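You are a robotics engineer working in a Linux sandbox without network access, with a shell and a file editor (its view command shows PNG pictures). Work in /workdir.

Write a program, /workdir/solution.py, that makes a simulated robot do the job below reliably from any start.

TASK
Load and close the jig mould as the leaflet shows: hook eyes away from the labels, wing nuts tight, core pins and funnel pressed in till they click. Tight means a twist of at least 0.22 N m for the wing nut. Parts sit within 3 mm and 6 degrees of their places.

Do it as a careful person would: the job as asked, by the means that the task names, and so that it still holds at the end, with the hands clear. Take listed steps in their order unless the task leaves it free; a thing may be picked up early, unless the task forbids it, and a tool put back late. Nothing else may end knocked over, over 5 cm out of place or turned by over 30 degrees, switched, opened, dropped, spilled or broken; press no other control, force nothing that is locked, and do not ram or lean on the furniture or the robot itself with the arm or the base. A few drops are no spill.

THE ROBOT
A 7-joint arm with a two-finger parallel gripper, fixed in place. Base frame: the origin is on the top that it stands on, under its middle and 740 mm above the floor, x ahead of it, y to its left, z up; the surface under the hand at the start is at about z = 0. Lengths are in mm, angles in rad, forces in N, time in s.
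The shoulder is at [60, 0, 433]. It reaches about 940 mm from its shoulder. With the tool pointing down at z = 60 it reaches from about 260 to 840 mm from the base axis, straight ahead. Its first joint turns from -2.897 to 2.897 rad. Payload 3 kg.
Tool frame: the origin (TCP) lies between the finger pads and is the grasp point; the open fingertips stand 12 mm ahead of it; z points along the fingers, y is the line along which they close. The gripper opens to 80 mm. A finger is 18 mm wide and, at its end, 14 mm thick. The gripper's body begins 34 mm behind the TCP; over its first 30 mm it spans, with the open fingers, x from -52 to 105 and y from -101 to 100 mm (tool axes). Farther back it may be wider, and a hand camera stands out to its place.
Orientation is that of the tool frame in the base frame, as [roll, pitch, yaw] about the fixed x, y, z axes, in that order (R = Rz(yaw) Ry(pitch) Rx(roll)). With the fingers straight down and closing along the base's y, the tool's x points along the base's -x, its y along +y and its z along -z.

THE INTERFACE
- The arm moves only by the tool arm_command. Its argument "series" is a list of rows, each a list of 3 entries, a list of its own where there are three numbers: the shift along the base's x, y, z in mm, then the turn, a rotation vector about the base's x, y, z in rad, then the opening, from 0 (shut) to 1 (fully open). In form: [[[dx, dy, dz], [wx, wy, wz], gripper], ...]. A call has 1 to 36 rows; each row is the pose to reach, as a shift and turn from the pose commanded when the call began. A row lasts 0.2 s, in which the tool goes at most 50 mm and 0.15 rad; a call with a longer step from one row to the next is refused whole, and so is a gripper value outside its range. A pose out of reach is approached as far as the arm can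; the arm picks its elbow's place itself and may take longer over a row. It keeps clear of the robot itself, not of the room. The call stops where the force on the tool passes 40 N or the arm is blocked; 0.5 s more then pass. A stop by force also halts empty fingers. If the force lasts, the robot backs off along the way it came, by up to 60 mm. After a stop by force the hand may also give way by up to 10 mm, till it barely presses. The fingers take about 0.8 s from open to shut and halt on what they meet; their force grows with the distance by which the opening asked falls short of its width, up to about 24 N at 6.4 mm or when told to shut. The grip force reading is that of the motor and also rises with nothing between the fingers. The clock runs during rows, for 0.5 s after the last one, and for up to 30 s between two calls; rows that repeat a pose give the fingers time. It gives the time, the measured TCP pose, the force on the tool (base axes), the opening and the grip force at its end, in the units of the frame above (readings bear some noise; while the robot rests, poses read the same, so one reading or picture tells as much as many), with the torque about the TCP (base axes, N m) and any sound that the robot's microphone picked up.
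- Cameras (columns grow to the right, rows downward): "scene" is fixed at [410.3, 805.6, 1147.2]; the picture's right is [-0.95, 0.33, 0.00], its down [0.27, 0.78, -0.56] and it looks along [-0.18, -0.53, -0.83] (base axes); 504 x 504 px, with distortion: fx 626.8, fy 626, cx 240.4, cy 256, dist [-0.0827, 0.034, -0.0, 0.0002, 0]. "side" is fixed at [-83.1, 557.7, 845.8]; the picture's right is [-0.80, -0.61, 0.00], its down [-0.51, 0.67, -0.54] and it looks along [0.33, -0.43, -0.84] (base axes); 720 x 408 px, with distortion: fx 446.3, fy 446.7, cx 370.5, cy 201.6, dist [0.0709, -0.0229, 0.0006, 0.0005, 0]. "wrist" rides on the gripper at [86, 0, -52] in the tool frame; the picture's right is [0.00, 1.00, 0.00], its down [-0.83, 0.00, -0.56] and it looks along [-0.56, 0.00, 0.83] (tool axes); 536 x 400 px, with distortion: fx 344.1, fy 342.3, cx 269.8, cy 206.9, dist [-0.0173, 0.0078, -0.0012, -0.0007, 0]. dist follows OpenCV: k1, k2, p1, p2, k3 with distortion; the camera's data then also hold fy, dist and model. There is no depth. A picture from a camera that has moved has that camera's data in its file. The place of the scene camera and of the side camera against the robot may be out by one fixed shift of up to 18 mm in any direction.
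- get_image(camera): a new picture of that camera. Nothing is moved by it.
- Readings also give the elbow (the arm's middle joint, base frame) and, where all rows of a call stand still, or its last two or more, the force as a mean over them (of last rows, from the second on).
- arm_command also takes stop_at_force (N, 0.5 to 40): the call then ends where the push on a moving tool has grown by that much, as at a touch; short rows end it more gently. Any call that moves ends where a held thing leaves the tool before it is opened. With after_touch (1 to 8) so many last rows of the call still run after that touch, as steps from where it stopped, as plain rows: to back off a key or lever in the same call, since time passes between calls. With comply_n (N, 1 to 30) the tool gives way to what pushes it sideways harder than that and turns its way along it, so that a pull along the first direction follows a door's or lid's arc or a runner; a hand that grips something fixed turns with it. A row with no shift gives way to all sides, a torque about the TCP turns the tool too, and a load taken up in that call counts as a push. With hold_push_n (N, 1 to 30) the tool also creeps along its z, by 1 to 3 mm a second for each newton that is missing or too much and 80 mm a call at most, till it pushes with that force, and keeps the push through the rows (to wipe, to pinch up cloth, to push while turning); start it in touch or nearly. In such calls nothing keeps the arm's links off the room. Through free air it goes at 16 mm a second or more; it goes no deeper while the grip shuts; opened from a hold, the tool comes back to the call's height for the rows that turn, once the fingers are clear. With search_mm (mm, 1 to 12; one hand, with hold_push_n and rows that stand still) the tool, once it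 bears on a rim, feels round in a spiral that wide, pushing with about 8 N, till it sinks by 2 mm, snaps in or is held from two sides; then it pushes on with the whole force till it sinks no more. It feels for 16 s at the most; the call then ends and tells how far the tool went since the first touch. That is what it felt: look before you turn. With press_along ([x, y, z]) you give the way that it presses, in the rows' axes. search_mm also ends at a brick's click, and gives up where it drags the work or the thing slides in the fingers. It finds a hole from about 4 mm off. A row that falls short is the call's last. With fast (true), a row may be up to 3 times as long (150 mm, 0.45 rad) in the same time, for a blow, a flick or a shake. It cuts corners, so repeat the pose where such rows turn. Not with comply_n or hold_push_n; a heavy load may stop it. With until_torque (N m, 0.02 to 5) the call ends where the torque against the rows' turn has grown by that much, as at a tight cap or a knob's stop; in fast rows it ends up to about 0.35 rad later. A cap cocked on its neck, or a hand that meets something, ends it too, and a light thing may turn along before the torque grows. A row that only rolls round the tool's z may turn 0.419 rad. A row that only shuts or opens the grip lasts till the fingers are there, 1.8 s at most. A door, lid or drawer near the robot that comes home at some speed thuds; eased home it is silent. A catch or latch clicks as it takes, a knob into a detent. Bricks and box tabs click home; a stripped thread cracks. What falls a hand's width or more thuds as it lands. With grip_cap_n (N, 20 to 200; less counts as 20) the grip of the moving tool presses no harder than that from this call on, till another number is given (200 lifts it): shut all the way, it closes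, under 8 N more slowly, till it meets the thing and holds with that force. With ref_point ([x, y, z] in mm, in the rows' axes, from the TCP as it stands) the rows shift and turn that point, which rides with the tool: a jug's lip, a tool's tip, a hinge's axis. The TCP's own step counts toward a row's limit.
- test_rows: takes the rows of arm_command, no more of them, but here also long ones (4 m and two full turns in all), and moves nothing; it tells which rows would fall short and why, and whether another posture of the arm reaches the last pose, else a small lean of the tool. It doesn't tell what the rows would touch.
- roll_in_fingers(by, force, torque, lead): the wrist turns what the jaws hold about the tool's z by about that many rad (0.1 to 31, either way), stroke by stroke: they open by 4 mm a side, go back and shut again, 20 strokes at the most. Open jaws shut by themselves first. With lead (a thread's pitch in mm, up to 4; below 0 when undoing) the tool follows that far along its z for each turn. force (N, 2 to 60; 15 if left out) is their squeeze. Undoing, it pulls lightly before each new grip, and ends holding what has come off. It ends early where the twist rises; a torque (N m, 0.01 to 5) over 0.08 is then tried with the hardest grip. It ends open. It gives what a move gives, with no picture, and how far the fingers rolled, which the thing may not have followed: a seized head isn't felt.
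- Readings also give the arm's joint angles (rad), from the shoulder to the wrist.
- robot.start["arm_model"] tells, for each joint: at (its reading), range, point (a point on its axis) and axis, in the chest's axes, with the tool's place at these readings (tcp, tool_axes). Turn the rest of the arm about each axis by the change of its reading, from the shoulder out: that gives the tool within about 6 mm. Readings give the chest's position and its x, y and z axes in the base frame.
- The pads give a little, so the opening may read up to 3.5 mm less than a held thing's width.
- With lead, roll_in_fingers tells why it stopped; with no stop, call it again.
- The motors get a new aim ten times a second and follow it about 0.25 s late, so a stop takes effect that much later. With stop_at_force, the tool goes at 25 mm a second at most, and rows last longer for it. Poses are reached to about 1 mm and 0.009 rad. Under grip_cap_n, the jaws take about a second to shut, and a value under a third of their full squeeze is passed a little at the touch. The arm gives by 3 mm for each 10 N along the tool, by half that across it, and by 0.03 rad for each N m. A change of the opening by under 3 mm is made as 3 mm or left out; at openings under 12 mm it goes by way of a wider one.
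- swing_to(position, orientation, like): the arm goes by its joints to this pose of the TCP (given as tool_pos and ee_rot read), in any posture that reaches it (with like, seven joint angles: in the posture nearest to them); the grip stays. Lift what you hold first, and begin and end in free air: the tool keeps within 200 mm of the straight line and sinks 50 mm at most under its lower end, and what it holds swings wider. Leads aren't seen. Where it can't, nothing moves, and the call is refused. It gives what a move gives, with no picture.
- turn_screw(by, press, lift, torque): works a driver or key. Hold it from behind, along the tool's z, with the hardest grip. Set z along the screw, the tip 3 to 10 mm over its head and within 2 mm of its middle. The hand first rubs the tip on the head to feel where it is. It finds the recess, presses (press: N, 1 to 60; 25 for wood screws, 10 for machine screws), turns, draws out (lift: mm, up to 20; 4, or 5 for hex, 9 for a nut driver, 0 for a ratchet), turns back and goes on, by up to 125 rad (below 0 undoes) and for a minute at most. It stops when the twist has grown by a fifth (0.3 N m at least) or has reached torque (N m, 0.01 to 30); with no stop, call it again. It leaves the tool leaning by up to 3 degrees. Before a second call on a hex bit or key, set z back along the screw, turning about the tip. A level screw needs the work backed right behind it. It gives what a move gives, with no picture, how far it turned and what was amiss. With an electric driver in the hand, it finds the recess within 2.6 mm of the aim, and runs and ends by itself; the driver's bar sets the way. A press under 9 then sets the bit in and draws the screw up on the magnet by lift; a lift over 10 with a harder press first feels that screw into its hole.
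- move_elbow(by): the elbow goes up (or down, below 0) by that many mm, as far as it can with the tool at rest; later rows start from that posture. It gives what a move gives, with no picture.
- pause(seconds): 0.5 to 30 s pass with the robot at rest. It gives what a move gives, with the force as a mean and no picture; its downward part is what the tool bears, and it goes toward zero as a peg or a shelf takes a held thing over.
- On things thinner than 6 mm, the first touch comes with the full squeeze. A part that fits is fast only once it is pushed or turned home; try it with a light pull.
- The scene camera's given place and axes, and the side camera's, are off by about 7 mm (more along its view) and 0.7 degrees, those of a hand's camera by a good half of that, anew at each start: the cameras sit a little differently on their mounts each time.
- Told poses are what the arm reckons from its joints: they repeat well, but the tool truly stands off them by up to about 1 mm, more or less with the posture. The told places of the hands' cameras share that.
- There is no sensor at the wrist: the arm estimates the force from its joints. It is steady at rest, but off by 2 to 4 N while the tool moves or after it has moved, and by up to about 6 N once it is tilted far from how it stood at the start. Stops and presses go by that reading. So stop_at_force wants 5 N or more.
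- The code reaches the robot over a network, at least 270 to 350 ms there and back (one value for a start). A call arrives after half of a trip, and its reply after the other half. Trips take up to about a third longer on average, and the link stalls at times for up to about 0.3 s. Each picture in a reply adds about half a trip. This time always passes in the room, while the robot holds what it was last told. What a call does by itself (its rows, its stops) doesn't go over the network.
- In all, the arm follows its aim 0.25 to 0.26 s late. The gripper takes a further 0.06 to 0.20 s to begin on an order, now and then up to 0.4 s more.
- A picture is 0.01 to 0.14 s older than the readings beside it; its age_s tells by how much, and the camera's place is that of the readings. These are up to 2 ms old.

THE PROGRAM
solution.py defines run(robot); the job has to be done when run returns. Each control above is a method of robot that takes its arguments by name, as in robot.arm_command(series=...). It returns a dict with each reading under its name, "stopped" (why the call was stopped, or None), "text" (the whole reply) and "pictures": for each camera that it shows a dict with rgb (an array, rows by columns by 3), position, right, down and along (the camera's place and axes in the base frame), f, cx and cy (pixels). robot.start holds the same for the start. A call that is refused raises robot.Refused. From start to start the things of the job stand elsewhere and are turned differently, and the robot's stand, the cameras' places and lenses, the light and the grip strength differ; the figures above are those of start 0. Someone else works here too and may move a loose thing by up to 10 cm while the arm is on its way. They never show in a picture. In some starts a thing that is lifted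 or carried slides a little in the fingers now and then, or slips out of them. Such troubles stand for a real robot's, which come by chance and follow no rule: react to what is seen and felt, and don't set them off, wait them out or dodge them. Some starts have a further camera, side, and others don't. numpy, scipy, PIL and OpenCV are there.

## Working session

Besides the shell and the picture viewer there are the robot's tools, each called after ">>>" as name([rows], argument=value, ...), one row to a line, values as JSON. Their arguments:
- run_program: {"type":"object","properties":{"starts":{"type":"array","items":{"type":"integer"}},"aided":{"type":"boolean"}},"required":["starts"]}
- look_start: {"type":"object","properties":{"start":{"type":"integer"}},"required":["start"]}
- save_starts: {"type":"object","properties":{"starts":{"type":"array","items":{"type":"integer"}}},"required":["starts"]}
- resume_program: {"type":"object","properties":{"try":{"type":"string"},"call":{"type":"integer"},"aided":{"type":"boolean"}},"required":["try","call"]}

Start 0 reads:
time_s: 0.0
tool_pos: [216.7, -359.4, 250.5]
ee_rot: [3.141, 0.0, -3.14]
force: [0.0, 0.0, 0.0]
torque: [0.0, 0.0, 0.0]
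width: 80.2
gripper_force: 0.0
joint angles: [-1.159, -0.105, 0.0, 2.751, -0.002, 0.496, -1.161]
elbow: [80.0, -45.1, 756.0]
chest position: [-0.2, 0.1, 433.0]
chest axes: [[1.0, 0.0, 0.0], [0.0, 1.0, 0.0], [0.0, 0.0, 1.0]]
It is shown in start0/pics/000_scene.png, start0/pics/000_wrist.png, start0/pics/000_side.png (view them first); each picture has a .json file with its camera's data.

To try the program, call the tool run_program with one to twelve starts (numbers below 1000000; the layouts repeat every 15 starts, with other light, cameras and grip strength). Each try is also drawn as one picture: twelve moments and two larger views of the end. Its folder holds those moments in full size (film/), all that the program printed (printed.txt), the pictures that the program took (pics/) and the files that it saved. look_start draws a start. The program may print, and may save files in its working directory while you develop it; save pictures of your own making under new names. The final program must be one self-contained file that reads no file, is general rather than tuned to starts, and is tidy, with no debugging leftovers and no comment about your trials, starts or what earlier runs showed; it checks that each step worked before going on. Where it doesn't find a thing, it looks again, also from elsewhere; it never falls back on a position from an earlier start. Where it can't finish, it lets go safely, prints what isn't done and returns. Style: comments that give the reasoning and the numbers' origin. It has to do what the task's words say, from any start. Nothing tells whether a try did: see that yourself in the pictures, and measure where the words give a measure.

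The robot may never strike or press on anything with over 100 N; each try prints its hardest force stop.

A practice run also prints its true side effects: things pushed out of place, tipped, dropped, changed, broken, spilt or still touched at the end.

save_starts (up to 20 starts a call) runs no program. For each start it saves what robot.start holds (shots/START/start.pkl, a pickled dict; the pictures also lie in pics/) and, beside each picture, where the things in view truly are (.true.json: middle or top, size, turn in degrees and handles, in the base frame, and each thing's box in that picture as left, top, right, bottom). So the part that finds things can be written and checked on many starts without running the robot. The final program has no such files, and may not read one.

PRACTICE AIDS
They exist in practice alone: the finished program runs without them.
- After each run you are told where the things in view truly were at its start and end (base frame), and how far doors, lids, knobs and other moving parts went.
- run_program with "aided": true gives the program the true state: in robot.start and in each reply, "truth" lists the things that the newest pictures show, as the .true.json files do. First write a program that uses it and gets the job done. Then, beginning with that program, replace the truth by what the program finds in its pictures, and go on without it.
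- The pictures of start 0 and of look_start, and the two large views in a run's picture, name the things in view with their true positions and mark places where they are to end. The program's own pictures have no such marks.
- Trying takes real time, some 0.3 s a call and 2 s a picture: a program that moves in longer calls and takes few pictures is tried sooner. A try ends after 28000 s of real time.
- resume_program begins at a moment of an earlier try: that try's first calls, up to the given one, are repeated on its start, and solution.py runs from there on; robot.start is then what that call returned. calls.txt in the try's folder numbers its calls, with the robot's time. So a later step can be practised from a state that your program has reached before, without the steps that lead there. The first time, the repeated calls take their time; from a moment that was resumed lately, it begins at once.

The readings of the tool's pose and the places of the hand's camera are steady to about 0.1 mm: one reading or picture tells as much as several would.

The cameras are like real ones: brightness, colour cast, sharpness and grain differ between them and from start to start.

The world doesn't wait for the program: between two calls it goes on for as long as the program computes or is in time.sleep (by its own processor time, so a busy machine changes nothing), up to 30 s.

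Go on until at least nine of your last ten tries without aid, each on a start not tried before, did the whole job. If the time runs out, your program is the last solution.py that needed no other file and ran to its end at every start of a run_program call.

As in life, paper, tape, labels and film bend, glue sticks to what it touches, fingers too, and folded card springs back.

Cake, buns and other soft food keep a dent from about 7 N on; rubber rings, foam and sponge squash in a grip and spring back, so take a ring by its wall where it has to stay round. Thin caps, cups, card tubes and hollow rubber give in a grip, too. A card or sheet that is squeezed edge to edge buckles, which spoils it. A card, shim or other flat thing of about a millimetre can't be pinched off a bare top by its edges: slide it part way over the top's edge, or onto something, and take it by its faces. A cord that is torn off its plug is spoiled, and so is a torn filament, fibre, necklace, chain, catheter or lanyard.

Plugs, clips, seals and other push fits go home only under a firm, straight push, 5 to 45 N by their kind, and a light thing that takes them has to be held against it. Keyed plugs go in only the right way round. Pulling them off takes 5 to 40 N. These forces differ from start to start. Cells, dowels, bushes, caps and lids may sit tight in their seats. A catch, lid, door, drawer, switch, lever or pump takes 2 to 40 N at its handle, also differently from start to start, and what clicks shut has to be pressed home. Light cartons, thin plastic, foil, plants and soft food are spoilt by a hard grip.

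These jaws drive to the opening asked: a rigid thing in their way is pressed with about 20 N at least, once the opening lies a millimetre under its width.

```bash
cd /workdir; ls -laR . | head -50; cat start0/pics/*.json; nproc; free -g; python3 -c "import cv2, scipy, numpy; print(cv2.__version__, scipy.__version__, numpy.__version__)"
```

```text
.:
total 16
drwxr-xr-x  4 agent agent 4096 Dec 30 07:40 .
drwxr-xr-x 22 root  root  4096 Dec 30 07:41 ..
drwxr-xr-x  2 agent agent 4096 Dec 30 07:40 pics
drwxr-xr-x  3 agent agent 4096 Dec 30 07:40 start0

./pics:
total 8
drwxr-xr-x 2 agent agent 4096 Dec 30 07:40 .
drwxr-xr-x 4 agent agent 4096 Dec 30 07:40 ..

./start0:
total 12
drwxr-xr-x 3 agent agent 4096 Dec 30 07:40 .
drwxr-xr-x 4 agent agent 4096 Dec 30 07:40 ..
drwxr-xr-x 2 agent agent 4096 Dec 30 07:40 pics

./start0/pics:
total 1104
drwxr-xr-x 2 agent agent   4096 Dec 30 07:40 .
drwxr-xr-x 3 agent agent   4096 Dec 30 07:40 ..
-rw-r--r-- 1 agent agent    271 Jan  1  1970 000_scene.json
-rw-r--r-- 1 agent agent 349810 Jan  1  1970 000_scene.png
-rw-r--r-- 1 agent agent    273 Jan  1  1970 000_side.json
-rw-r--r-- 1 agent agent 472449 Jan  1  1970 000_side.png
-rw-r--r-- 1 agent agent    269 Jan  1  1970 000_wrist.json
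-rw-r--r-- 1 agent agent 280166 Jan  1  1970 000_wrist.png
{"position": [410.3, 805.6, 1147.2], "right": [-0.9456, 0.3253, 0.0], "down": [0.2686, 0.7808, -0.5641], "along": [-0.1835, -0.5334, -0.8257], "f": 626.8, "cx": 240.4, "cy": 256.0, "fy": 626.0, "dist": [-0.0827, 0.034, -0.0, 0.0002, 0], "model": "radial", "age_s": 0.108}{"position": [-83.1, 557.7, 845.8], "right": [-0.7954, -0.6061, 0.0], "down": [-0.5093, 0.6684, -0.542], "along": [0.3285, -0.4311, -0.8404], "f": 446.3, "cx": 370.5, "cy": 201.6, "fy": 446.7, "dist": [0.0709, -0.0229, 0.0006, 0.0005, 0], "model": "radial", "age_s": 0.097}{"position": [130.5, -360.2, 302.5], "right": [-0.0021, 1.0, 0.0], "down": [0.8282, 0.0017, 0.5605], "along": [0.5605, 0.0012, -0.8282], "f": 344.1, "cx": 269.8, "cy": 206.9, "fy": 342.3, "dist": [-0.0173, 0.0078, -0.0012, -0.0007, 0], "model": "radial", "age_s": 0.12}2
               total        used        free      shared  buff/cache   available
Mem:               3           0           3           0           0           3
Swap:              0           0           0
4.12.0 1.16.1 2.3.5
```

View /workdir/start0/pics/000_scene.png

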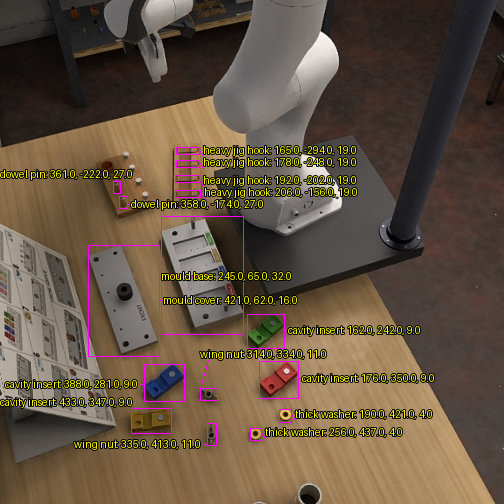

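View /workdir/start0/pics/000_wrist.png

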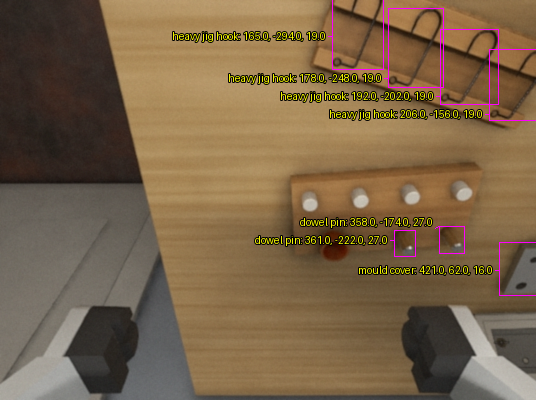

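View /workdir/start0/pics/000_side.png

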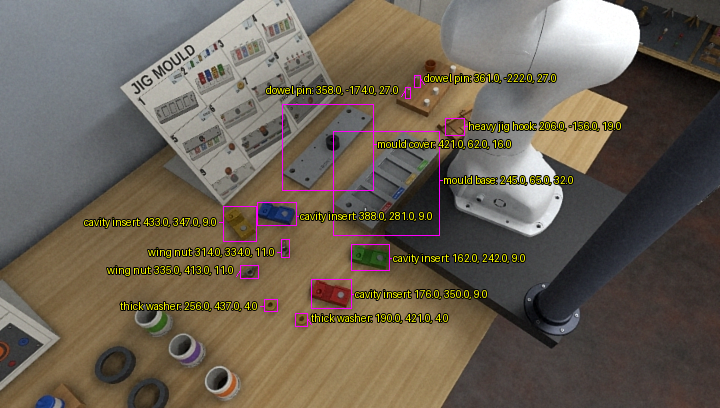

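>>> save_starts(starts=[0,1,2,3,4,5,6,7,8,9,10,11,12,13,14])

```text
shots/0: start.pkl, pics/000_scene.true.json, pics/000_wrist.true.json, pics/000_side.true.json
shots/1: start.pkl, pics/000_scene.true.json, pics/000_wrist.true.json, pics/000_side.true.json
shots/2: start.pkl, pics/000_scene.true.json, pics/000_wrist.true.json, pics/000_side.true.json
shots/3: start.pkl, pics/000_scene.true.json, pics/000_wrist.true.json, pics/000_side.true.json
shots/4: start.pkl, pics/000_scene.true.json, pics/000_wrist.true.json, pics/000_side.true.json
shots/5: start.pkl, pics/000_scene.true.json, pics/000_wrist.true.json, pics/000_side.true.json
shots/6: start.pkl, pics/000_scene.true.json, pics/000_wrist.true.json, pics/000_side.true.json
shots/7: start.pkl, pics/000_scene.true.json, pics/000_wrist.true.json, pics/000_side.true.json
shots/8: start.pkl, pics/000_scene.true.json, pics/000_wrist.true.json, pics/000_side.true.json
shots/9: start.pkl, pics/000_scene.true.json, pics/000_wrist.true.json, pics/000_side.true.json
shots/10: start.pkl, pics/000_scene.true.json, pics/000_wrist.true.json, pics/000_side.true.json
shots/11: start.pkl, pics/000_scene.true.json, pics/000_wrist.true.json, pics/000_side.true.json
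shots/12: start.pkl, pics/000_scene.true.json, pics/000_wrist.true.json, pics/000_side.true.json
shots/13: start.pkl, pics/000_scene.true.json, pics/000_wrist.true.json, pics/000_side.true.json
shots/14: start.pkl, pics/000_scene.true.json, pics/000_wrist.true.json, pics/000_side.true.json
```

```bash
cd /workdir; ls shots/0 shots/0/pics; cat shots/0/pics/000_scene.true.json; echo; python3 -c "
import pickle
d=pickle.load(open('shots/0/start.pkl','rb'))
for k,v in d.items():
    if k=='pictures':
        for c,p in v.items(): print(c,{a:(b if a!='rgb' else b.shape) for a,b in p.items()})
    else: print(k,':',v)
"
```

```text
shots/0:
pics
start.pkl

shots/0/pics:
000_scene.json
000_scene.png
000_scene.true.json
000_side.json
000_side.png
000_side.true.json
000_wrist.json
000_wrist.png
000_wrist.true.json
{"time_s": 0.0, "things": [{"name": "mould base", "centre": [245.0, 65.0, 32.0], "size": [260.0, 104.0, 63.0], "yaw": -90.0, "tilt": 0, "foot_top_z": [0.0, 63.0], "box": [161, 216, 243, 334]}, {"name": "cavity insert", "centre": [176.0, 350.0, 9.0], "size": [32.0, 72.0, 18.0], "yaw": -70.0, "tilt": 0, "foot_top_z": [0.0, 18.0], "box": [259, 361, 298, 398]}, {"name": "heavy jig hook", "centre": [206.0, -156.0, 19.0], "size": [21.0, 56.0, 3.0], "yaw": -107.0, "tilt": 0, "foot_top_z": [18.0, 21.0], "box": [175, 190, 200, 197]}, {"name": "cavity insert", "centre": [388.0, 281.0, 9.0], "size": [32.0, 72.0, 18.0], "yaw": -69.0, "tilt": 0, "foot_top_z": [0.0, 18.0], "box": [144, 364, 184, 401]}, {"name": "heavy jig hook", "centre": [192.0, -202.0, 19.0], "size": [21.0, 56.0, 3.0], "yaw": -107.0, "tilt": 0, "foot_top_z": [18.0, 21.0], "box": [175, 175, 199, 182]}, {"name": "cavity insert", "centre": [433.0, 347.0, 9.0], "size": [32.0, 72.0, 18.0], "yaw": -102.0, "tilt": 0, "foot_top_z":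 [0.0, 18.0], "box": [131, 408, 171, 433]}, {"name": "heavy jig hook", "centre": [178.0, -248.0, 19.0], "size": [21.0, 56.0, 3.0], "yaw": -107.0, "tilt": 0, "foot_top_z": [18.0, 21.0], "box": [176, 160, 199, 167]}, {"name": "cavity insert", "centre": [162.0, 242.0, 9.0], "size": [32.0, 72.0, 18.0], "yaw": -67.0, "tilt": 0, "foot_top_z": [0.0, 18.0], "box": [247, 314, 284, 348]}, {"name": "heavy jig hook", "centre": [165.0, -294.0, 19.0], "size": [21.0, 56.0, 3.0], "yaw": -107.0, "tilt": 0, "foot_top_z": [18.0, 21.0], "box": [176, 147, 199, 154]}, {"name": "dowel pin", "centre": [358.0, -174.0, 27.0], "size": [12.0, 12.0, 40.0], "yaw": -85.0, "tilt": 0, "foot_top_z": [7.0, 47.0], "box": [119, 196, 127, 208]}, {"name": "dowel pin", "centre": [361.0, -222.0, 27.0], "size": [12.0, 12.0, 40.0], "yaw": -85.0, "tilt": 0, "foot_top_z": [7.0, 47.0], "box": [113, 181, 120, 193]}, {"name": "mould cover", "centre": [421.0, 62.0, 16.0], "size": [260.0, 76.0, 32.0], "yaw": -87.0, "tilt": 0, "foot_top_z": [0.0, 32.0], "box": [88, 245, 159, 356]}, {"name": "thick washer", "centre": [190.0, 421.0, 4.0], "size": [22.0, 22.0, 8.0], "yaw": -96.0, "tilt": 0, "foot_top_z": [0.0, 8.0], "box": [279, 409, 291, 422]}, {"name": "thick washer", "centre": [256.0, 437.0, 4.0], "size": [22.0, 22.0, 8.0], "yaw": -118.0, "tilt": 0, "foot_top_z": [0.0, 8.0], "box": [250, 428, 261, 440]}, {"name": "wing nut", "centre": [314.0, 334.0, 11.0], "size": [38.0, 16.0, 21.0], "yaw": -49.0, "tilt": 0, "foot_top_z": [0.0, 21.0], "box": [200, 388, 217, 400]}, {"name": "wing nut", "centre": [335.0, 413.0, 11.0], "size": [38.0, 16.0, 21.0], "yaw": -106.0, "tilt": 0, "foot_top_z": [0.0, 21.0], "box": [207, 423, 216, 445]}]}
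stopped : None
text : time_s: 0.0
tool_pos: [216.7, -359.4, 250.5]
ee_rot: [3.141, 0.0, -3.14]
force: [0.0, 0.0, 0.0]
torque: [0.0, 0.0, 0.0]
width: 80.2
gripper_force: 0.0
joint angles: [-1.159, -0.105, 0.0, 2.751, -0.002, 0.496, -1.161]
elbow: [80.0, -45.1, 756.0]
chest position: [-0.2, 0.1, 433.0]
chest axes: [[1.0, 0.0, 0.0], [0.0, 1.0, 0.0], [0.0, 0.0, 1.0]]
time_s : 0.0
tool_pos : [216.7, -359.4, 250.5]
ee_rot : [3.141, 0.0, -3.14]
force : [0.0, 0.0, 0.0]
torque : [0.0, 0.0, 0.0]
width : 80.2
gripper_force : 0.0
joint angles : [-1.159, -0.105, 0.0, 2.751, -0.002, 0.496, -1.161]
elbow : [80.0, -45.1, 756.0]
chest position : [-0.2, 0.1, 433.0]
chest axes : [[1.0, 0.0, 0.0], [0.0, 1.0, 0.0], [0.0, 0.0, 1.0]]
scene {'position': array([ 410.3,  805.6, 1147.2]), 'right': array([-0.9456,  0.3253,  0.    ]), 'down': array([ 0.2686,  0.7808, -0.5641]), 'along': array([-0.1835, -0.5334, -0.8257]), 'f': 626.8, 'cx': 240.4, 'cy': 256.0, 'fy': 626.0, 'dist': array([-0.0827,  0.034 , -0.    ,  0.0002,  0.    ]), 'model': 'radial', 'age_s': 0.108, 'rgb': (504, 504, 3)}
wrist {'position': array([ 130.5, -360.2,  302.5]), 'right': array([-0.0021,  1.    ,  0.    ]), 'down': array([0.8282, 0.0017, 0.5605]), 'along': array([ 0.5605,  0.0012, -0.8282]), 'f': 344.1, 'cx': 269.8, 'cy': 206.9, 'fy': 342.3, 'dist': array([-0.0173,  0.0078, -0.0012, -0.0007,  0.    ]), 'model': 'radial', 'age_s': 0.12, 'rgb': (400, 536, 3)}
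side {'position': array([-83.1, 557.7, 845.8]), 'right': array([-0.7954, -0.6061,  0.    ]), 'down': array([-0.5093,  0.6684, -0.542 ]), 'along': array([ 0.3285, -0.4311, -0.8404]), 'f': 446.3, 'cx': 370.5, 'cy': 201.6, 'fy': 446.7, 'dist': array([ 0.0709, -0.0229,  0.0006,  0.0005,  0.    ]), 'model': 'radial', 'age_s': 0.097, 'rgb': (408, 720, 3)}
arm_model : {'at': [-1.15942, -0.10507, -0.00017, 2.75081, -0.00122, 0.49655, -1.15995], 'range': [[-2.86234, 2.86234], [-1.72788, 1.72788], [-2.86234, 2.86234], [0.10472, 3.03687], [-2.86234, 2.86234], [-0.57596, 3.12414], [-3.64774, 2.07694]], 'point': [[60.0, 0.0, 0.0], [60.0, 0.0, 0.0], [46.7, 30.4, 314.3], [79.5, -44.8, 322.9], [181.6, -278.8, 24.5], [181.6, -278.8, 24.5], [216.8, -359.4, -82.6]], 'axis': [[0.0, 0.0, 1.0], [0.9166, 0.3998, 0.0], [-0.0419, 0.0962, 0.9945], [0.9166, 0.3997, 0.0], [0.1902, -0.4362, -0.8795], [0.9162, 0.4008, -0.0006], [-0.0008, 0.0002, -1.0]], 'slides': [False, False, False, False, False, False, False], 'tcp': [216.7, -359.4, -182.6], 'tool_axes': [[-1.0, -0.0015, 0.0008], [-0.0015, 1.0, 0.0002], [-0.0008, 0.0002, -1.0]]}
```

```bash
cd /workdir; mkdir -p view; python3 -c "
import cv2, numpy as np
ims=[cv2.imread(f'shots/{i}/pics/000_scene.png') for i in range(15)]
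print([i.shape for i in ims])
for k in range(0,15,6):
    sub=[cv2.resize(i,(504,504)) for i in ims[k:k+6]]
    while len(sub)<6: sub.append(np.zeros_like(sub[0]))
    cv2.imwrite(f'view/scenes{k}.png',np.vstack([np.hstack(sub[:3]),np.hstack(sub[3:])]))
im=cv2.imread('shots/0/pics/000_side.png')
cv2.imwrite('view/l0.png',cv2.resize(im[0:220,110:350],None,fx=5,fy=5,interpolation=cv2.INTER_CUBIC))
"
for i in $(seq 0 14); do cat shots/$i/pics/000_scene.json; echo; done
```

```text
[(504, 504, 3), (504, 504, 3), (504, 504, 3), (504, 504, 3), (504, 504, 3), (504, 504, 3), (504, 504, 3), (504, 504, 3), (504, 504, 3), (504, 504, 3), (504, 504, 3), (504, 504, 3), (504, 504, 3), (504, 504, 3), (504, 504, 3)]
{"position": [410.3, 805.6, 1147.2], "right": [-0.9456, 0.3253, 0.0], "down": [0.2686, 0.7808, -0.5641], "along": [-0.1835, -0.5334, -0.8257], "f": 626.8, "cx": 240.4, "cy": 256.0, "fy": 626.0, "dist": [-0.0827, 0.034, -0.0, 0.0002, 0], "model": "radial", "age_s": 0.108}
{"position": [490.2, 595.2, 818.8], "right": [-0.8638, 0.5039, 0.0], "down": [0.4053, 0.6947, -0.5943], "along": [-0.2995, -0.5133, -0.8042], "f": 451.7, "cx": 240.4, "cy": 256.0, "fy": 451.1, "dist": [-0.0827, 0.034, -0.0, 0.0002, 0], "model": "radial", "age_s": 0.102}
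{"position": [539.6, 1021.4, 1493.2], "right": [-0.9809, 0.1947, 0.0], "down": [0.1533, 0.7724, -0.6163], "along": [-0.12, -0.6046, -0.7875], "f": 641.8, "cx": 240.4, "cy": 256.0, "fy": 641.0, "dist": [-0.0827, 0.034, -0.0, 0.0002, 0], "model": "radial", "age_s": 0.092}
{"position": [477.1, 603.1, 808.8], "right": [-0.9531, 0.3026, 0.0], "down": [0.2204, 0.6944, -0.6849], "along": [-0.2072, -0.6528, -0.7286], "f": 460.3, "cx": 240.4, "cy": 256.0, "fy": 459.7, "dist": [-0.0827, 0.034, -0.0, 0.0002, 0], "model": "radial", "age_s": 0.123}
{"position": [232.7, -689.7, 639.4], "right": [0.9979, 0.0651, 0.0], "down": [0.0398, -0.6104, -0.7911], "along": [-0.0515, 0.7894, -0.6117], "f": 501.2, "cx": 240.4, "cy": 256.0, "fy": 500.6, "dist": [-0.0827, 0.034, -0.0, 0.0002, 0], "model": "radial", "age_s": 0.069}
{"position": [62.1, -597.3, 766.8], "right": [0.9729, -0.2312, 0.0], "down": [-0.1772, -0.7456, -0.6424], "along": [0.1485, 0.625, -0.7664], "f": 461.1, "cx": 240.4, "cy": 256.0, "fy": 460.5, "dist": [-0.0827, 0.034, -0.0, 0.0002, 0], "model": "radial", "age_s": 0.04}
{"position": [56.9, -836.5, 870.0], "right": [0.9664, -0.2571, 0.0], "down": [-0.2194, -0.8247, -0.5213], "along": [0.134, 0.5038, -0.8534], "f": 464.1, "cx": 240.4, "cy": 256.0, "fy": 463.5, "dist": [-0.0827, 0.034, -0.0, 0.0002, 0], "model": "radial", "age_s": 0.075}
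{"position": [-23.9, -1042.7, 642.7], "right": [0.9528, -0.3037, 0.0], "down": [-0.1895, -0.5944, -0.7815], "along": [0.2373, 0.7446, -0.6239], "f": 446.5, "cx": 240.4, "cy": 256.0, "fy": 446.0, "dist": [-0.0827, 0.034, -0.0, 0.0002, 0], "model": "radial", "age_s": 0.025}
{"position": [-40.0, 683.2, 764.2], "right": [-0.9085, -0.4179, 0.0], "down": [-0.3026, 0.6578, -0.6898], "along": [0.2882, -0.6266, -0.724], "f": 471.2, "cx": 240.4, "cy": 256.0, "fy": 470.6, "dist": [-0.0827, 0.034, -0.0, 0.0002, 0], "model": "radial", "age_s": 0.051}
{"position": [377.6, -681.5, 739.5], "right": [0.9288, 0.3705, 0.0], "down": [0.2715, -0.6805, -0.6806], "along": [-0.2522, 0.6322, -0.7327], "f": 437.6, "cx": 240.4, "cy": 256.0, "fy": 437.1, "dist": [-0.0827, 0.034, -0.0, 0.0002, 0], "model": "radial", "age_s": 0.038}
{"position": [-14.9, 703.7, 723.3], "right": [-0.9223, -0.3866, 0.0], "down": [-0.2706, 0.6456, -0.7141], "along": [0.2761, -0.6586, -0.7], "f": 487.2, "cx": 240.4, "cy": 256.0, "fy": 486.5, "dist": [-0.0827, 0.034, -0.0, 0.0002, 0], "model": "radial", "age_s": 0.041}
{"position": [-2.4, -693.9, 664.5], "right": [0.9665, -0.2567, 0.0], "down": [-0.164, -0.6177, -0.7691], "along": [0.1974, 0.7434, -0.6391], "f": 494.4, "cx": 240.4, "cy": 256.0, "fy": 493.8, "dist": [-0.0827, 0.034, -0.0, 0.0002, 0], "model": "radial", "age_s": 0.104}
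{"position": [73.2, -431.7, 888.9], "right": [0.9639, -0.2661, 0.0], "down": [-0.2339, -0.8472, -0.477], "along": [0.127, 0.4598, -0.8789], "f": 464.5, "cx": 240.4, "cy": 256.0, "fy": 463.8, "dist": [-0.0827, 0.034, -0.0, 0.0002, 0], "model": "radial", "age_s": 0.051}
{"position": [699.7, 982.2, 833.7], "right": [-0.9415, 0.3371, 0.0], "down": [0.1924, 0.5373, -0.8211], "along": [-0.2768, -0.7731, -0.5708], "f": 641.3, "cx": 240.4, "cy": 256.0, "fy": 640.5, "dist": [-0.0827, 0.034, -0.0, 0.0002, 0], "model": "radial", "age_s": 0.05}
{"position": [566.4, 721.9, 617.3], "right": [-0.9305, 0.3663, 0.0], "down": [0.2012, 0.5111, -0.8356], "along": [-0.3061, -0.7775, -0.5493], "f": 435.7, "cx": 240.4, "cy": 256.0, "fy": 435.2, "dist": [-0.0827, 0.034, -0.0, 0.0002, 0], "model": "radial", "age_s": 0.024}
```

View /workdir/view/scenes0.png

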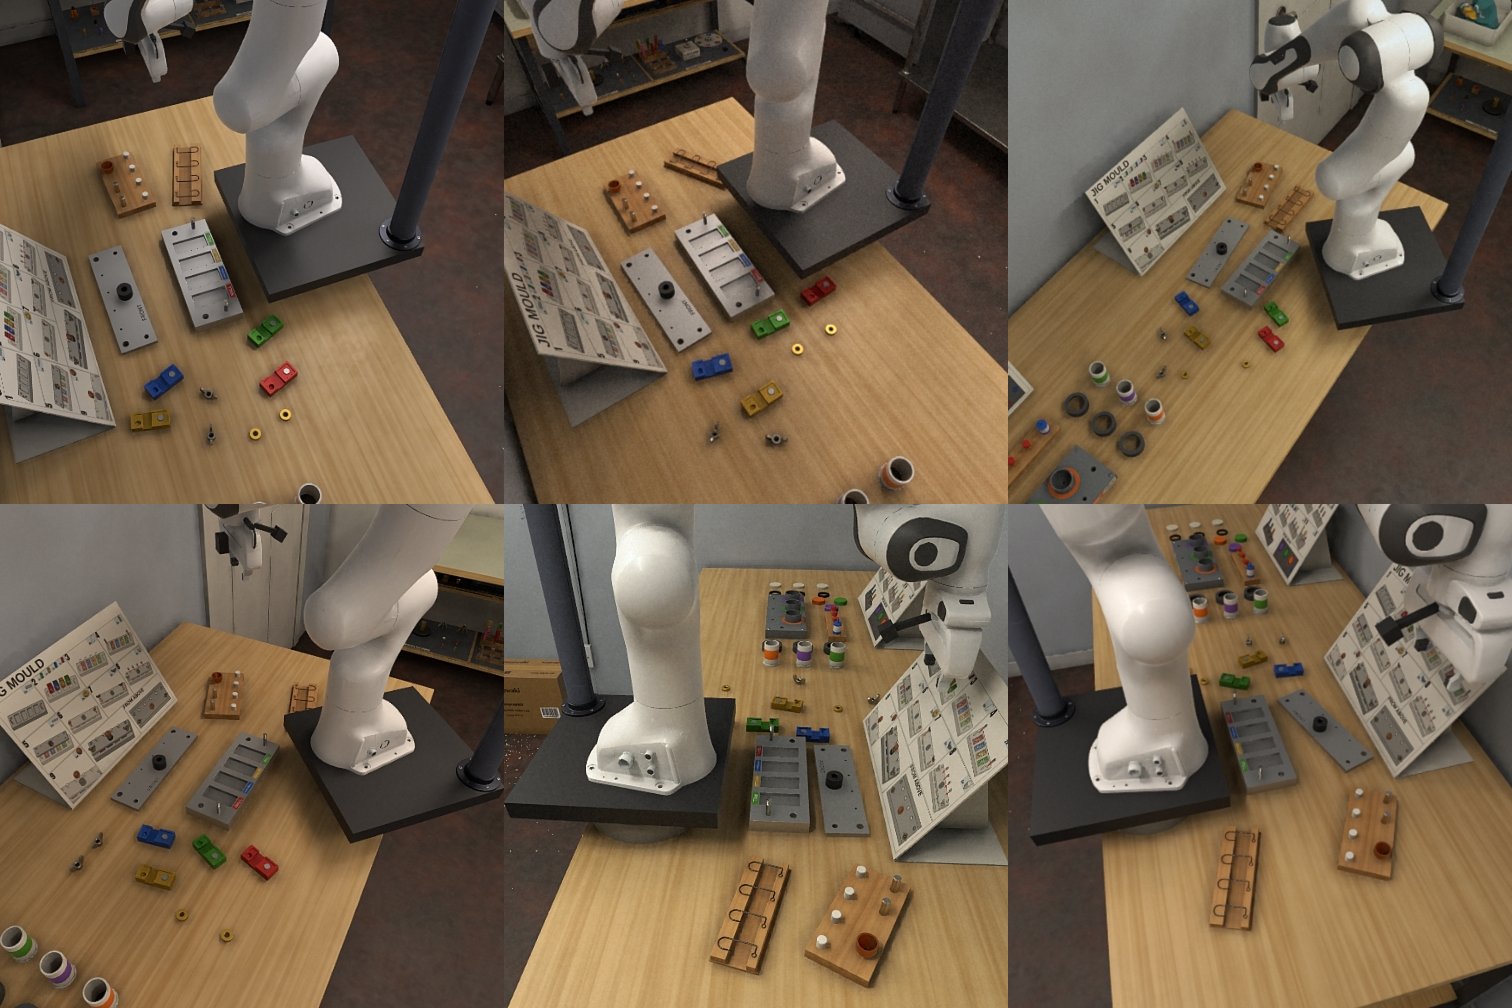

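View /workdir/view/l0.png

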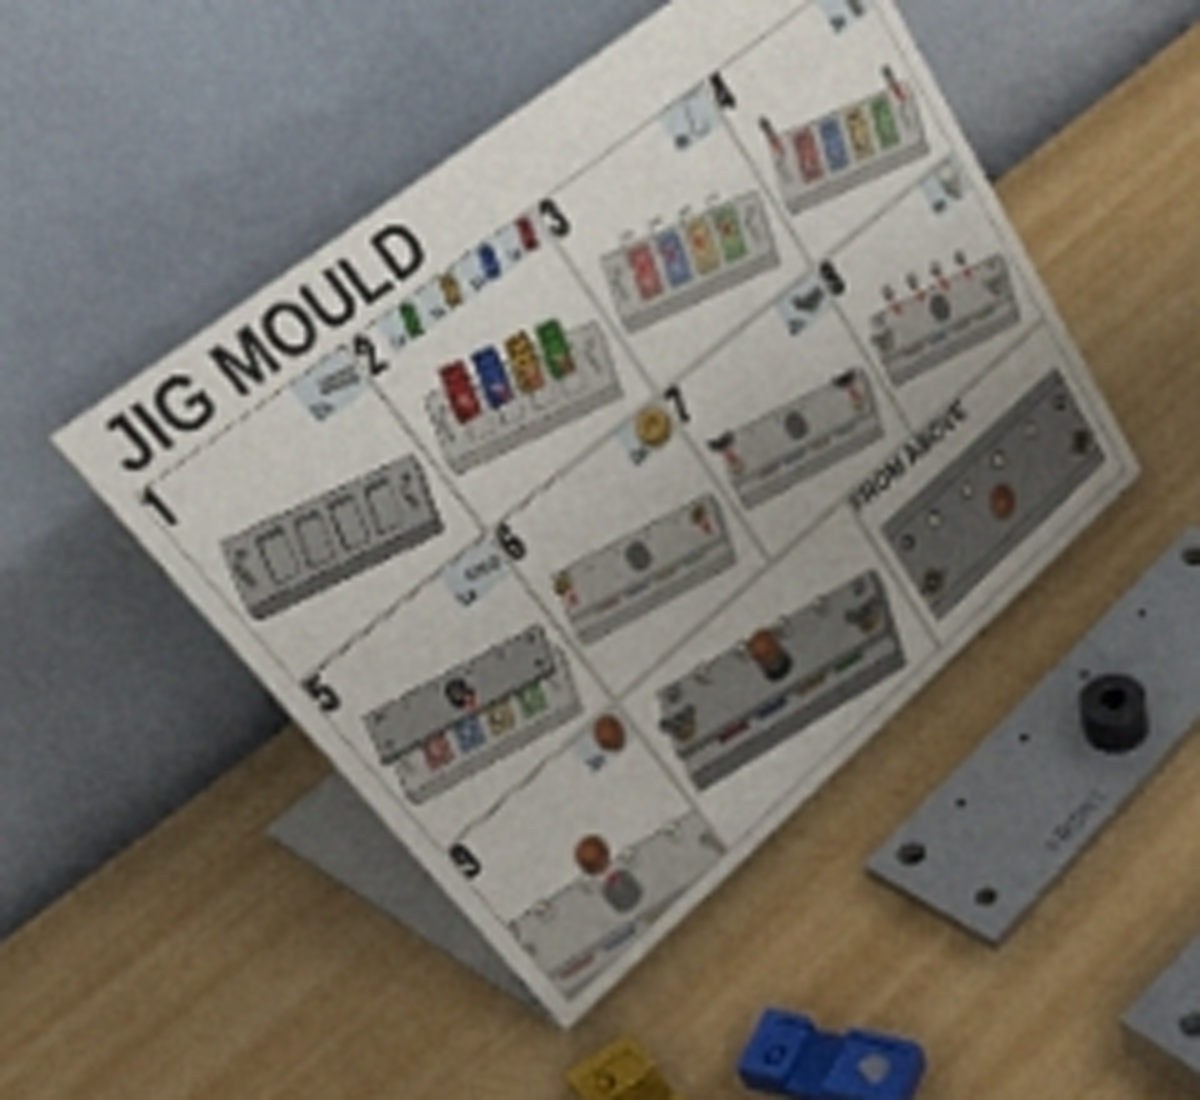

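View /workdir/view/scenes6.png

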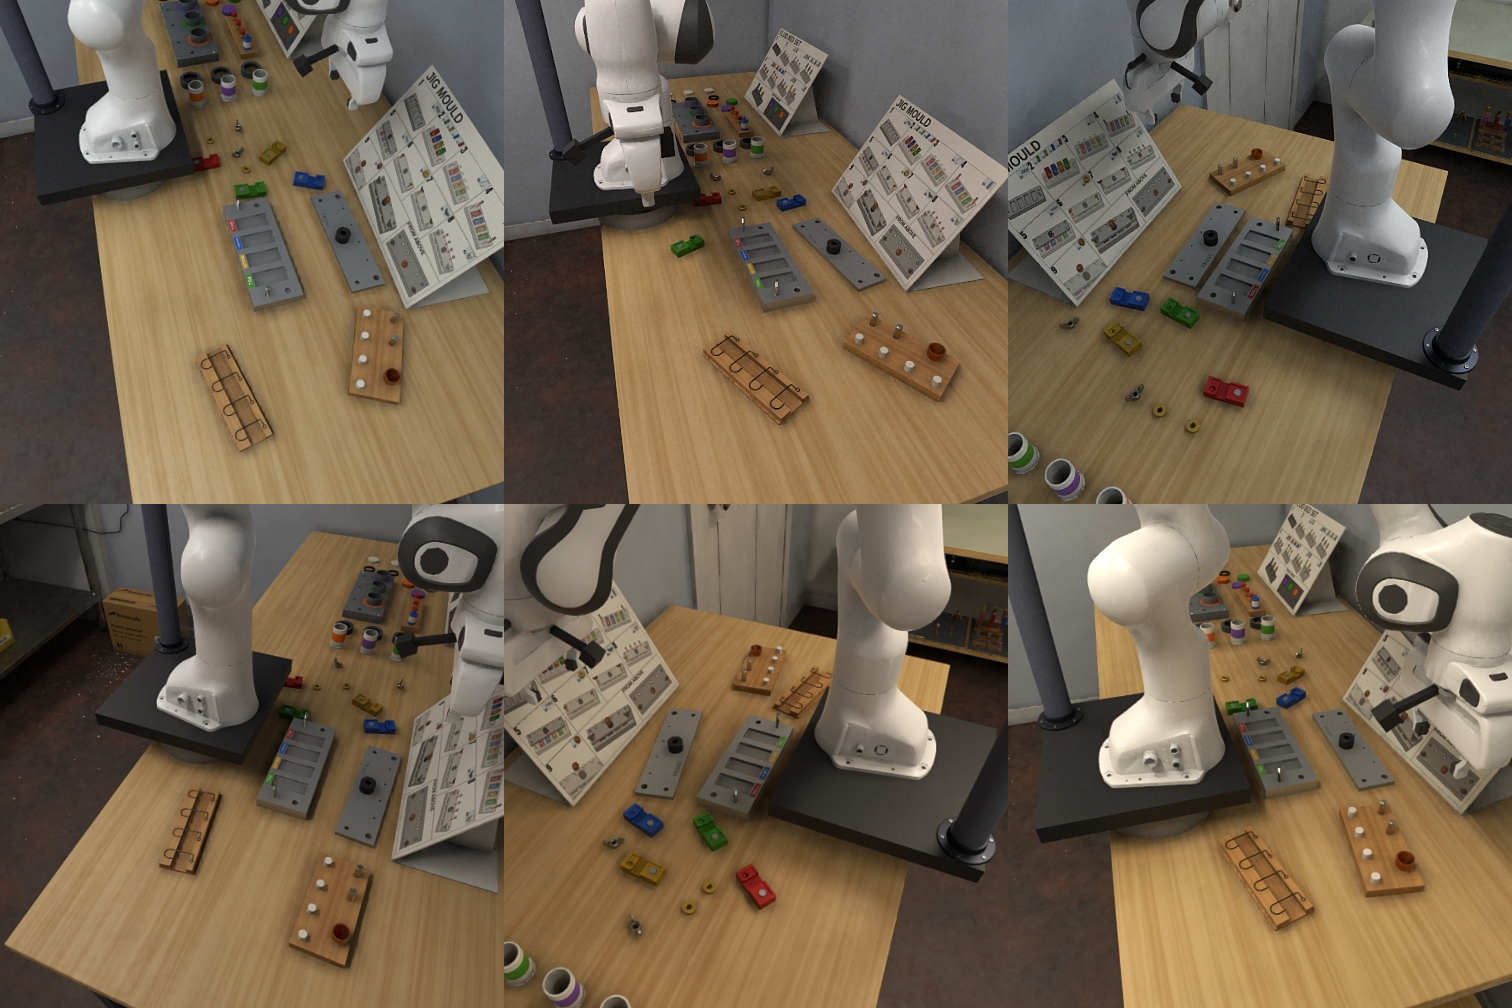

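View /workdir/view/scenes12.png

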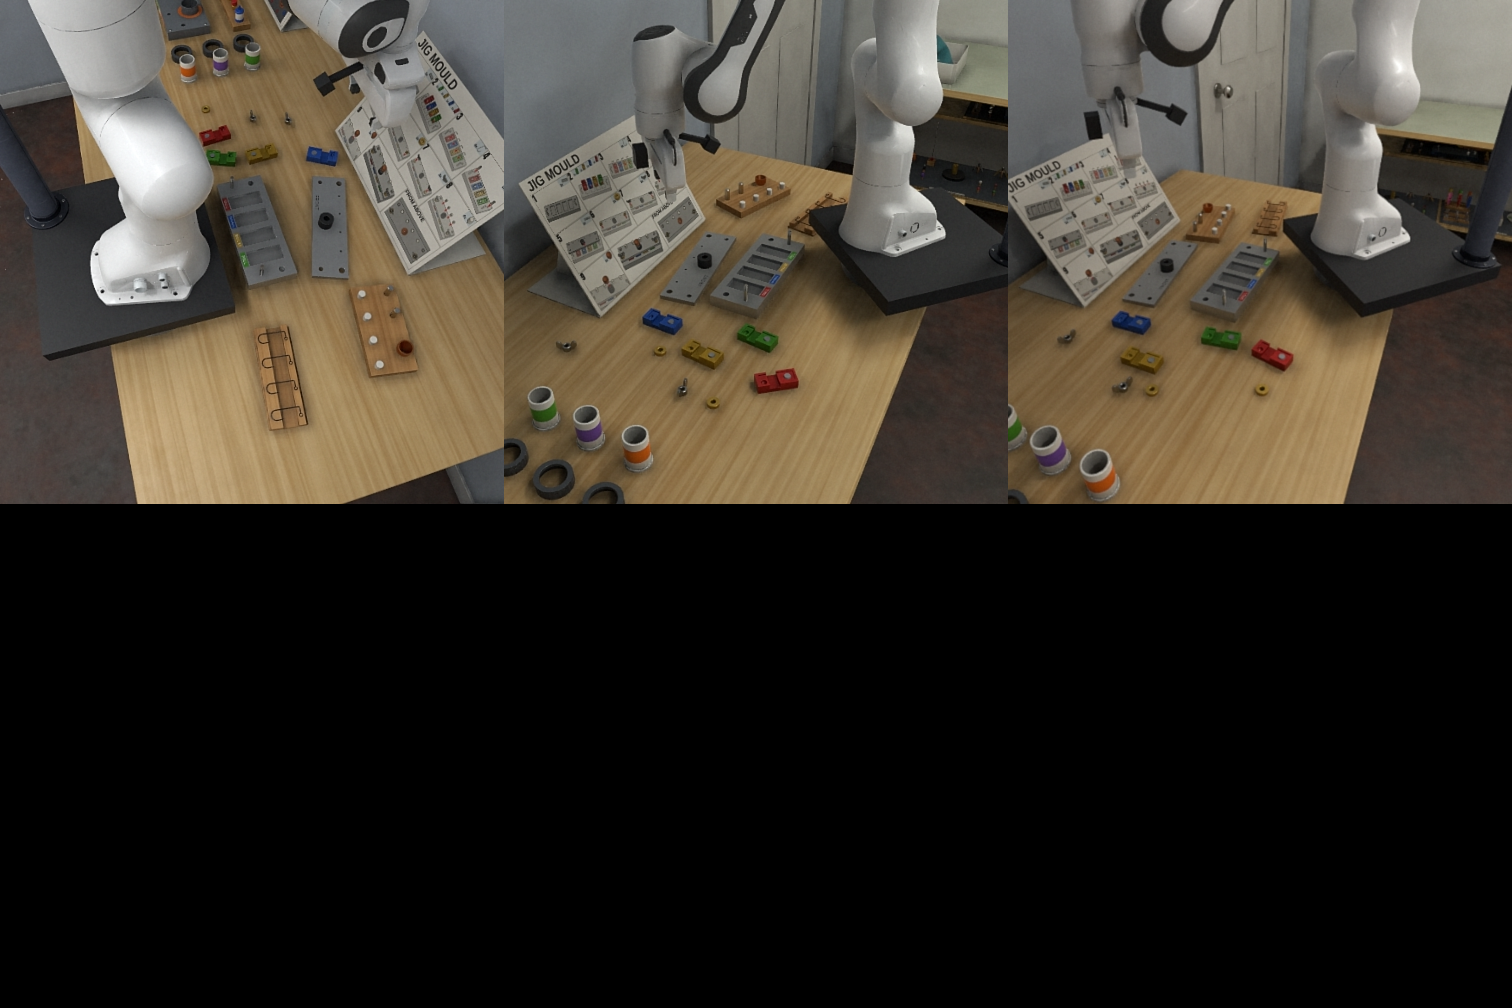

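```bash
cd /workdir; python3 -c "
import json,glob,pickle
for i in range(15):
    T={}
    for f in glob.glob(f'shots/{i}/pics/*.true.json'):
        for t in json.load(open(f))['things']:
            T[(t['name'],tuple(t['centre']))]=t
    d=pickle.load(open(f'shots/{i}/start.pkl','rb'))
    print('--',i,d['tool_pos'],d['ee_rot'], list(d['pictures']))
    names=sorted(set(k[0] for k in T))
    for n in names:
        print('  ',n,' '.join('(%d,%d,%d|%d)'%(*t['centre'],t['yaw']) for k,t in sorted(T.items()) if k[0]==n), set(tuple(t['size']) for k,t in T.items() if k[0]==n) if i<2 or n not in ('cavity insert','dowel pin','heavy jig hook','mould base','mould cover','thick washer','wing nut') else '')
"
```

```text
-- 0 [216.7, -359.4, 250.5] [3.141, 0.0, -3.14] ['scene', 'wrist', 'side']
   cavity insert (162,242,9|-67) (176,350,9|-70) (388,281,9|-69) (433,347,9|-102) {(32.0, 72.0, 18.0)}
   dowel pin (358,-174,27|-85) (361,-222,27|-85) {(12.0, 12.0, 40.0)}
   heavy jig hook (165,-294,19|-107) (178,-248,19|-107) (192,-202,19|-107) (206,-156,19|-107) {(21.0, 56.0, 3.0)}
   mould base (245,65,32|-90) {(260.0, 104.0, 63.0)}
   mould cover (421,62,16|-87) {(260.0, 76.0, 32.0)}
   thick washer (190,421,4|-96) (256,437,4|-118) {(22.0, 22.0, 8.0)}
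   wing nut (314,334,11|-49) (335,413,11|-106) {(38.0, 16.0, 21.0)}
-- 1 [369.6, -303.5, 270.3] [3.141, 0.0, 3.141] ['scene', 'wrist', 'side']
   cavity insert (105,227,9|-86) (234,242,9|-93) (328,361,9|-87) (376,261,9|-106) {(32.0, 72.0, 18.0)}
   dowel pin (361,-199,27|-90) (361,-151,27|-90) {(12.0, 12.0, 40.0)}
   heavy jig hook (102,-178,19|-60) (126,-220,19|-60) (150,-262,19|-60) (174,-303,19|-60) {(21.0, 56.0, 3.0)}
   mould base (245,65,32|-90) {(260.0, 104.0, 63.0)}
   mould cover (388,69,16|-86) {(260.0, 76.0, 32.0)}
   thick washer (136,312,4|-93) (217,313,4|-116) {(22.0, 22.0, 8.0)}
   wing nut (345,434,11|-39) (431,371,11|-137) {(38.0, 16.0, 21.0)}
-- 2 [181.9, -376.1, 321.0] [3.142, 0.0, -3.14] ['scene', 'wrist', 'side']
   cavity insert (281,100,9|-157) (312,174,9|-152) (503,131,9|-144) (516,19,9|-152) 
   dowel pin (259,-386,27|-122) (285,-345,27|-122) 
   heavy jig hook (103,-325,19|-135) (137,-291,19|-135) (171,-257,19|-135) (205,-223,19|-135) 
   mould base (290,-56,32|-135) 
   mould cover (399,-150,16|-127) 
   thick washer (391,232,4|-106) (550,234,4|-167) 
   wing nut (593,106,11|-77) (609,221,11|-131) 
-- 3 [168.1, -385.7, 345.9] [3.141, 0.0, 3.141] ['scene', 'wrist', 'side']
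   cavity insert (310,167,9|-152) (398,111,9|-158) (493,44,9|-124) (511,135,9|-124) 
   dowel pin (259,-344,27|-111) (277,-299,27|-111) 
   heavy jig hook (10,-303,19|-117) (32,-261,19|-117) (54,-218,19|-117) (76,-175,19|-117) 
   mould base (290,-56,32|-135) 
   mould cover (454,-157,16|-134) 
   thick washer (413,287,4|-149) (480,225,4|-124) 
   wing nut (611,18,11|-127) (656,62,11|-135) 
-- 4 [500.5, 93.1, 244.7] [-3.141, 0.0, 3.141] ['scene', 'wrist', 'side']
   cavity insert (100,276,9|-113) (204,260,9|-90) (259,352,9|-104) (315,228,9|-92) 
   dowel pin (399,-236,27|-118) (422,-194,27|-118) 
   heavy jig hook (190,-305,19|-104) (201,-258,19|-104) (212,-212,19|-104) (224,-165,19|-104) 
   mould base (245,65,32|-90) 
   mould cover (358,60,16|-88) 
   thick washer (104,431,4|-87) (381,349,4|-110) 
   wing nut (290,476,11|-38) (470,388,11|-144) 
-- 5 [465.3, -138.0, 342.6] [-3.141, 0.0, 3.142] ['scene', 'wrist', 'side']
   cavity insert (89,290,9|-120) (245,277,9|-118) (311,353,9|-77) (389,286,9|-95) 
   dowel pin (428,-201,27|-119) (451,-160,27|-119) 
   heavy jig hook (105,-302,19|-110) (121,-256,19|-110) (137,-211,19|-110) (154,-166,19|-110) 
   mould base (245,65,32|-90) 
   mould cover (405,74,16|-72) 
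   thick washer (139,352,4|-81) (172,302,4|-120) 
   wing nut (321,432,11|-95) (411,417,11|-107) 
-- 6 [456.8, -163.4, 269.8] [-3.141, 0.0, -3.141] ['scene', 'wrist', 'side']
   cavity insert (185,-48,9|-91) (269,-163,9|-95) (358,-60,9|-56) (415,-170,9|-117) 
   dowel pin (430,-607,27|-117) (452,-564,27|-117) 
   heavy jig hook (91,-550,19|-78) (101,-597,19|-78) (111,-644,19|-78) (121,-691,19|-78) 
   mould base (245,-335,32|-90) 
   mould cover (439,-348,16|-90) 
   thick washer (216,30,4|-123) (280,-92,4|-57) 
   wing nut (272,-39,11|-155) (298,53,11|-93) 
-- 7 [6.2, -398.0, 285.3] [-3.141, 0.0, 3.141] ['scene', 'wrist', 'side']
   cavity insert (92,-219,9|-69) (182,-32,9|-95) (345,-49,9|-84) (391,-113,9|-81) 
   dowel pin (372,-569,27|-57) (398,-610,27|-57) 
   heavy jig hook (93,-539,19|-64) (114,-582,19|-64) (135,-625,19|-64) (157,-668,19|-64) 
   mould base (245,-335,32|-90) 
   mould cover (415,-333,16|-80) 
   thick washer (258,-6,4|-88) (263,-92,4|-66) 
   wing nut (233,77,11|-47) (392,68,11|-155) 
-- 8 [483.7, -41.6, 273.2] [3.142, 0.0, -3.14] ['scene', 'wrist', 'side']
   cavity insert (158,345,9|-82) (314,233,9|-96) (381,331,9|-105) (423,246,9|-79) 
   dowel pin (417,-230,27|-117) (439,-187,27|-117) 
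   heavy jig hook (189,-125,19|-82) (195,-172,19|-82) (202,-220,19|-82) (209,-267,19|-82) 
   mould base (245,65,32|-90) 
   mould cover (360,35,16|-88) 
   thick washer (181,422,4|-89) (244,422,4|-86) 
   wing nut (297,416,11|-109) (492,347,11|-121) 
-- 9 [479.4, -75.1, 308.7] [-3.141, 0.002, 3.14] ['scene', 'wrist', 'side']
   cavity insert (135,249,9|-80) (187,127,9|-89) (349,228,9|-114) (391,157,9|-72) 
   dowel pin (416,-306,27|-92) (418,-258,27|-92) 
   heavy jig hook (83,-195,19|-82) (90,-242,19|-82) (97,-290,19|-82) (103,-337,19|-82) 
   mould base (245,-35,32|-90) 
   mould cover (407,-48,16|-94) 
   thick washer (211,258,4|-76) (283,290,4|-89) 
   wing nut (241,375,11|-42) (420,344,11|-85) 
-- 10 [500.6, 250.4, 276.4] [3.142, 0.0, -3.141] ['scene', 'wrist', 'side']
   cavity insert (127,317,9|-124) (245,246,9|-126) (314,361,9|-93) (369,272,9|-104) 
   dowel pin (361,-186,27|-82) (368,-233,27|-82) 
   heavy jig hook (195,-288,19|-102) (206,-241,19|-102) (216,-194,19|-102) (226,-147,19|-102) 
   mould base (245,65,32|-90) 
   mould cover (413,84,16|-76) 
   thick washer (197,347,4|-73) (212,393,4|-79) 
   wing nut (272,456,11|-33) (390,336,11|-139) 
-- 11 [372.4, -270.8, 249.6] [-3.141, 0.0, -3.141] ['scene', 'wrist', 'side']
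   cavity insert (225,241,9|-91) (350,245,9|-60) (386,347,9|-59) 
   core pin (324,-161,21|-99) {(14.0, 14.0, 24.0)}
   dowel pin (370,-218,27|-99) (378,-170,27|-99) 
   heavy jig hook (117,-166,19|-76) (129,-212,19|-76) (141,-259,19|-76) (153,-305,19|-76) 
   mould base (245,65,32|-90) 
   mould cover (411,37,16|-90) 
   thick washer (219,383,4|-87) (312,358,4|-119) 
   wing nut (337,435,11|-35) (443,447,11|-132) 
-- 12 [466.1, 124.1, 267.6] [3.141, 0.0, 3.14] ['scene', 'wrist', 'side']
   cavity insert (225,280,9|-112) (229,354,9|-84) (323,268,9|-86) (462,222,9|-119) 
   dowel pin (451,-202,27|-99) (459,-155,27|-99) 
   heavy jig hook (187,-322,19|-98) (193,-275,19|-98) (199,-227,19|-98) (206,-180,19|-98) 
   mould base (245,65,32|-90) 
   mould cover (409,36,16|-110) 
   thick washer (153,383,4|-61) (230,453,4|-99) 
   wing nut (337,387,11|-88) (421,356,11|-91) 
-- 13 [478.5, -79.0, 250.7] [-3.142, 0.0, 3.141] ['scene', 'wrist', 'side']
   cavity insert (366,133,9|-141) (375,249,9|-97) (476,141,9|-141) (524,28,9|-137) 
   dowel pin (215,-396,27|-155) (258,-376,27|-155) 
   heavy jig hook (-4,-290,19|-145) (35,-263,19|-145) (74,-235,19|-145) (114,-208,19|-145) 
   mould base (290,-56,32|-135) 
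   mould cover (400,-134,16|-128) 
   thick washer (492,258,4|-166) (547,104,4|-140) 
   wing nut (534,215,11|-127) (710,40,11|165) 
-- 14 [504.9, -7.3, 343.8] [-3.141, 0.0, 3.141] ['scene', 'wrist', 'side']
   cavity insert (314,190,9|-145) (388,113,9|-125) (542,115,9|-133) (544,5,9|-131) 
   dowel pin (300,-334,27|-123) (327,-294,27|-123) 
   heavy jig hook (53,-370,19|-124) (80,-330,19|-124) (107,-291,19|-124) (134,-251,19|-124) 
   mould base (290,-56,32|-135) 
   mould cover (443,-161,16|-127) 
   thick washer (361,254,4|-103) (538,188,4|-121) 
   wing nut (584,166,11|-160) (670,6,11|-153) 
```

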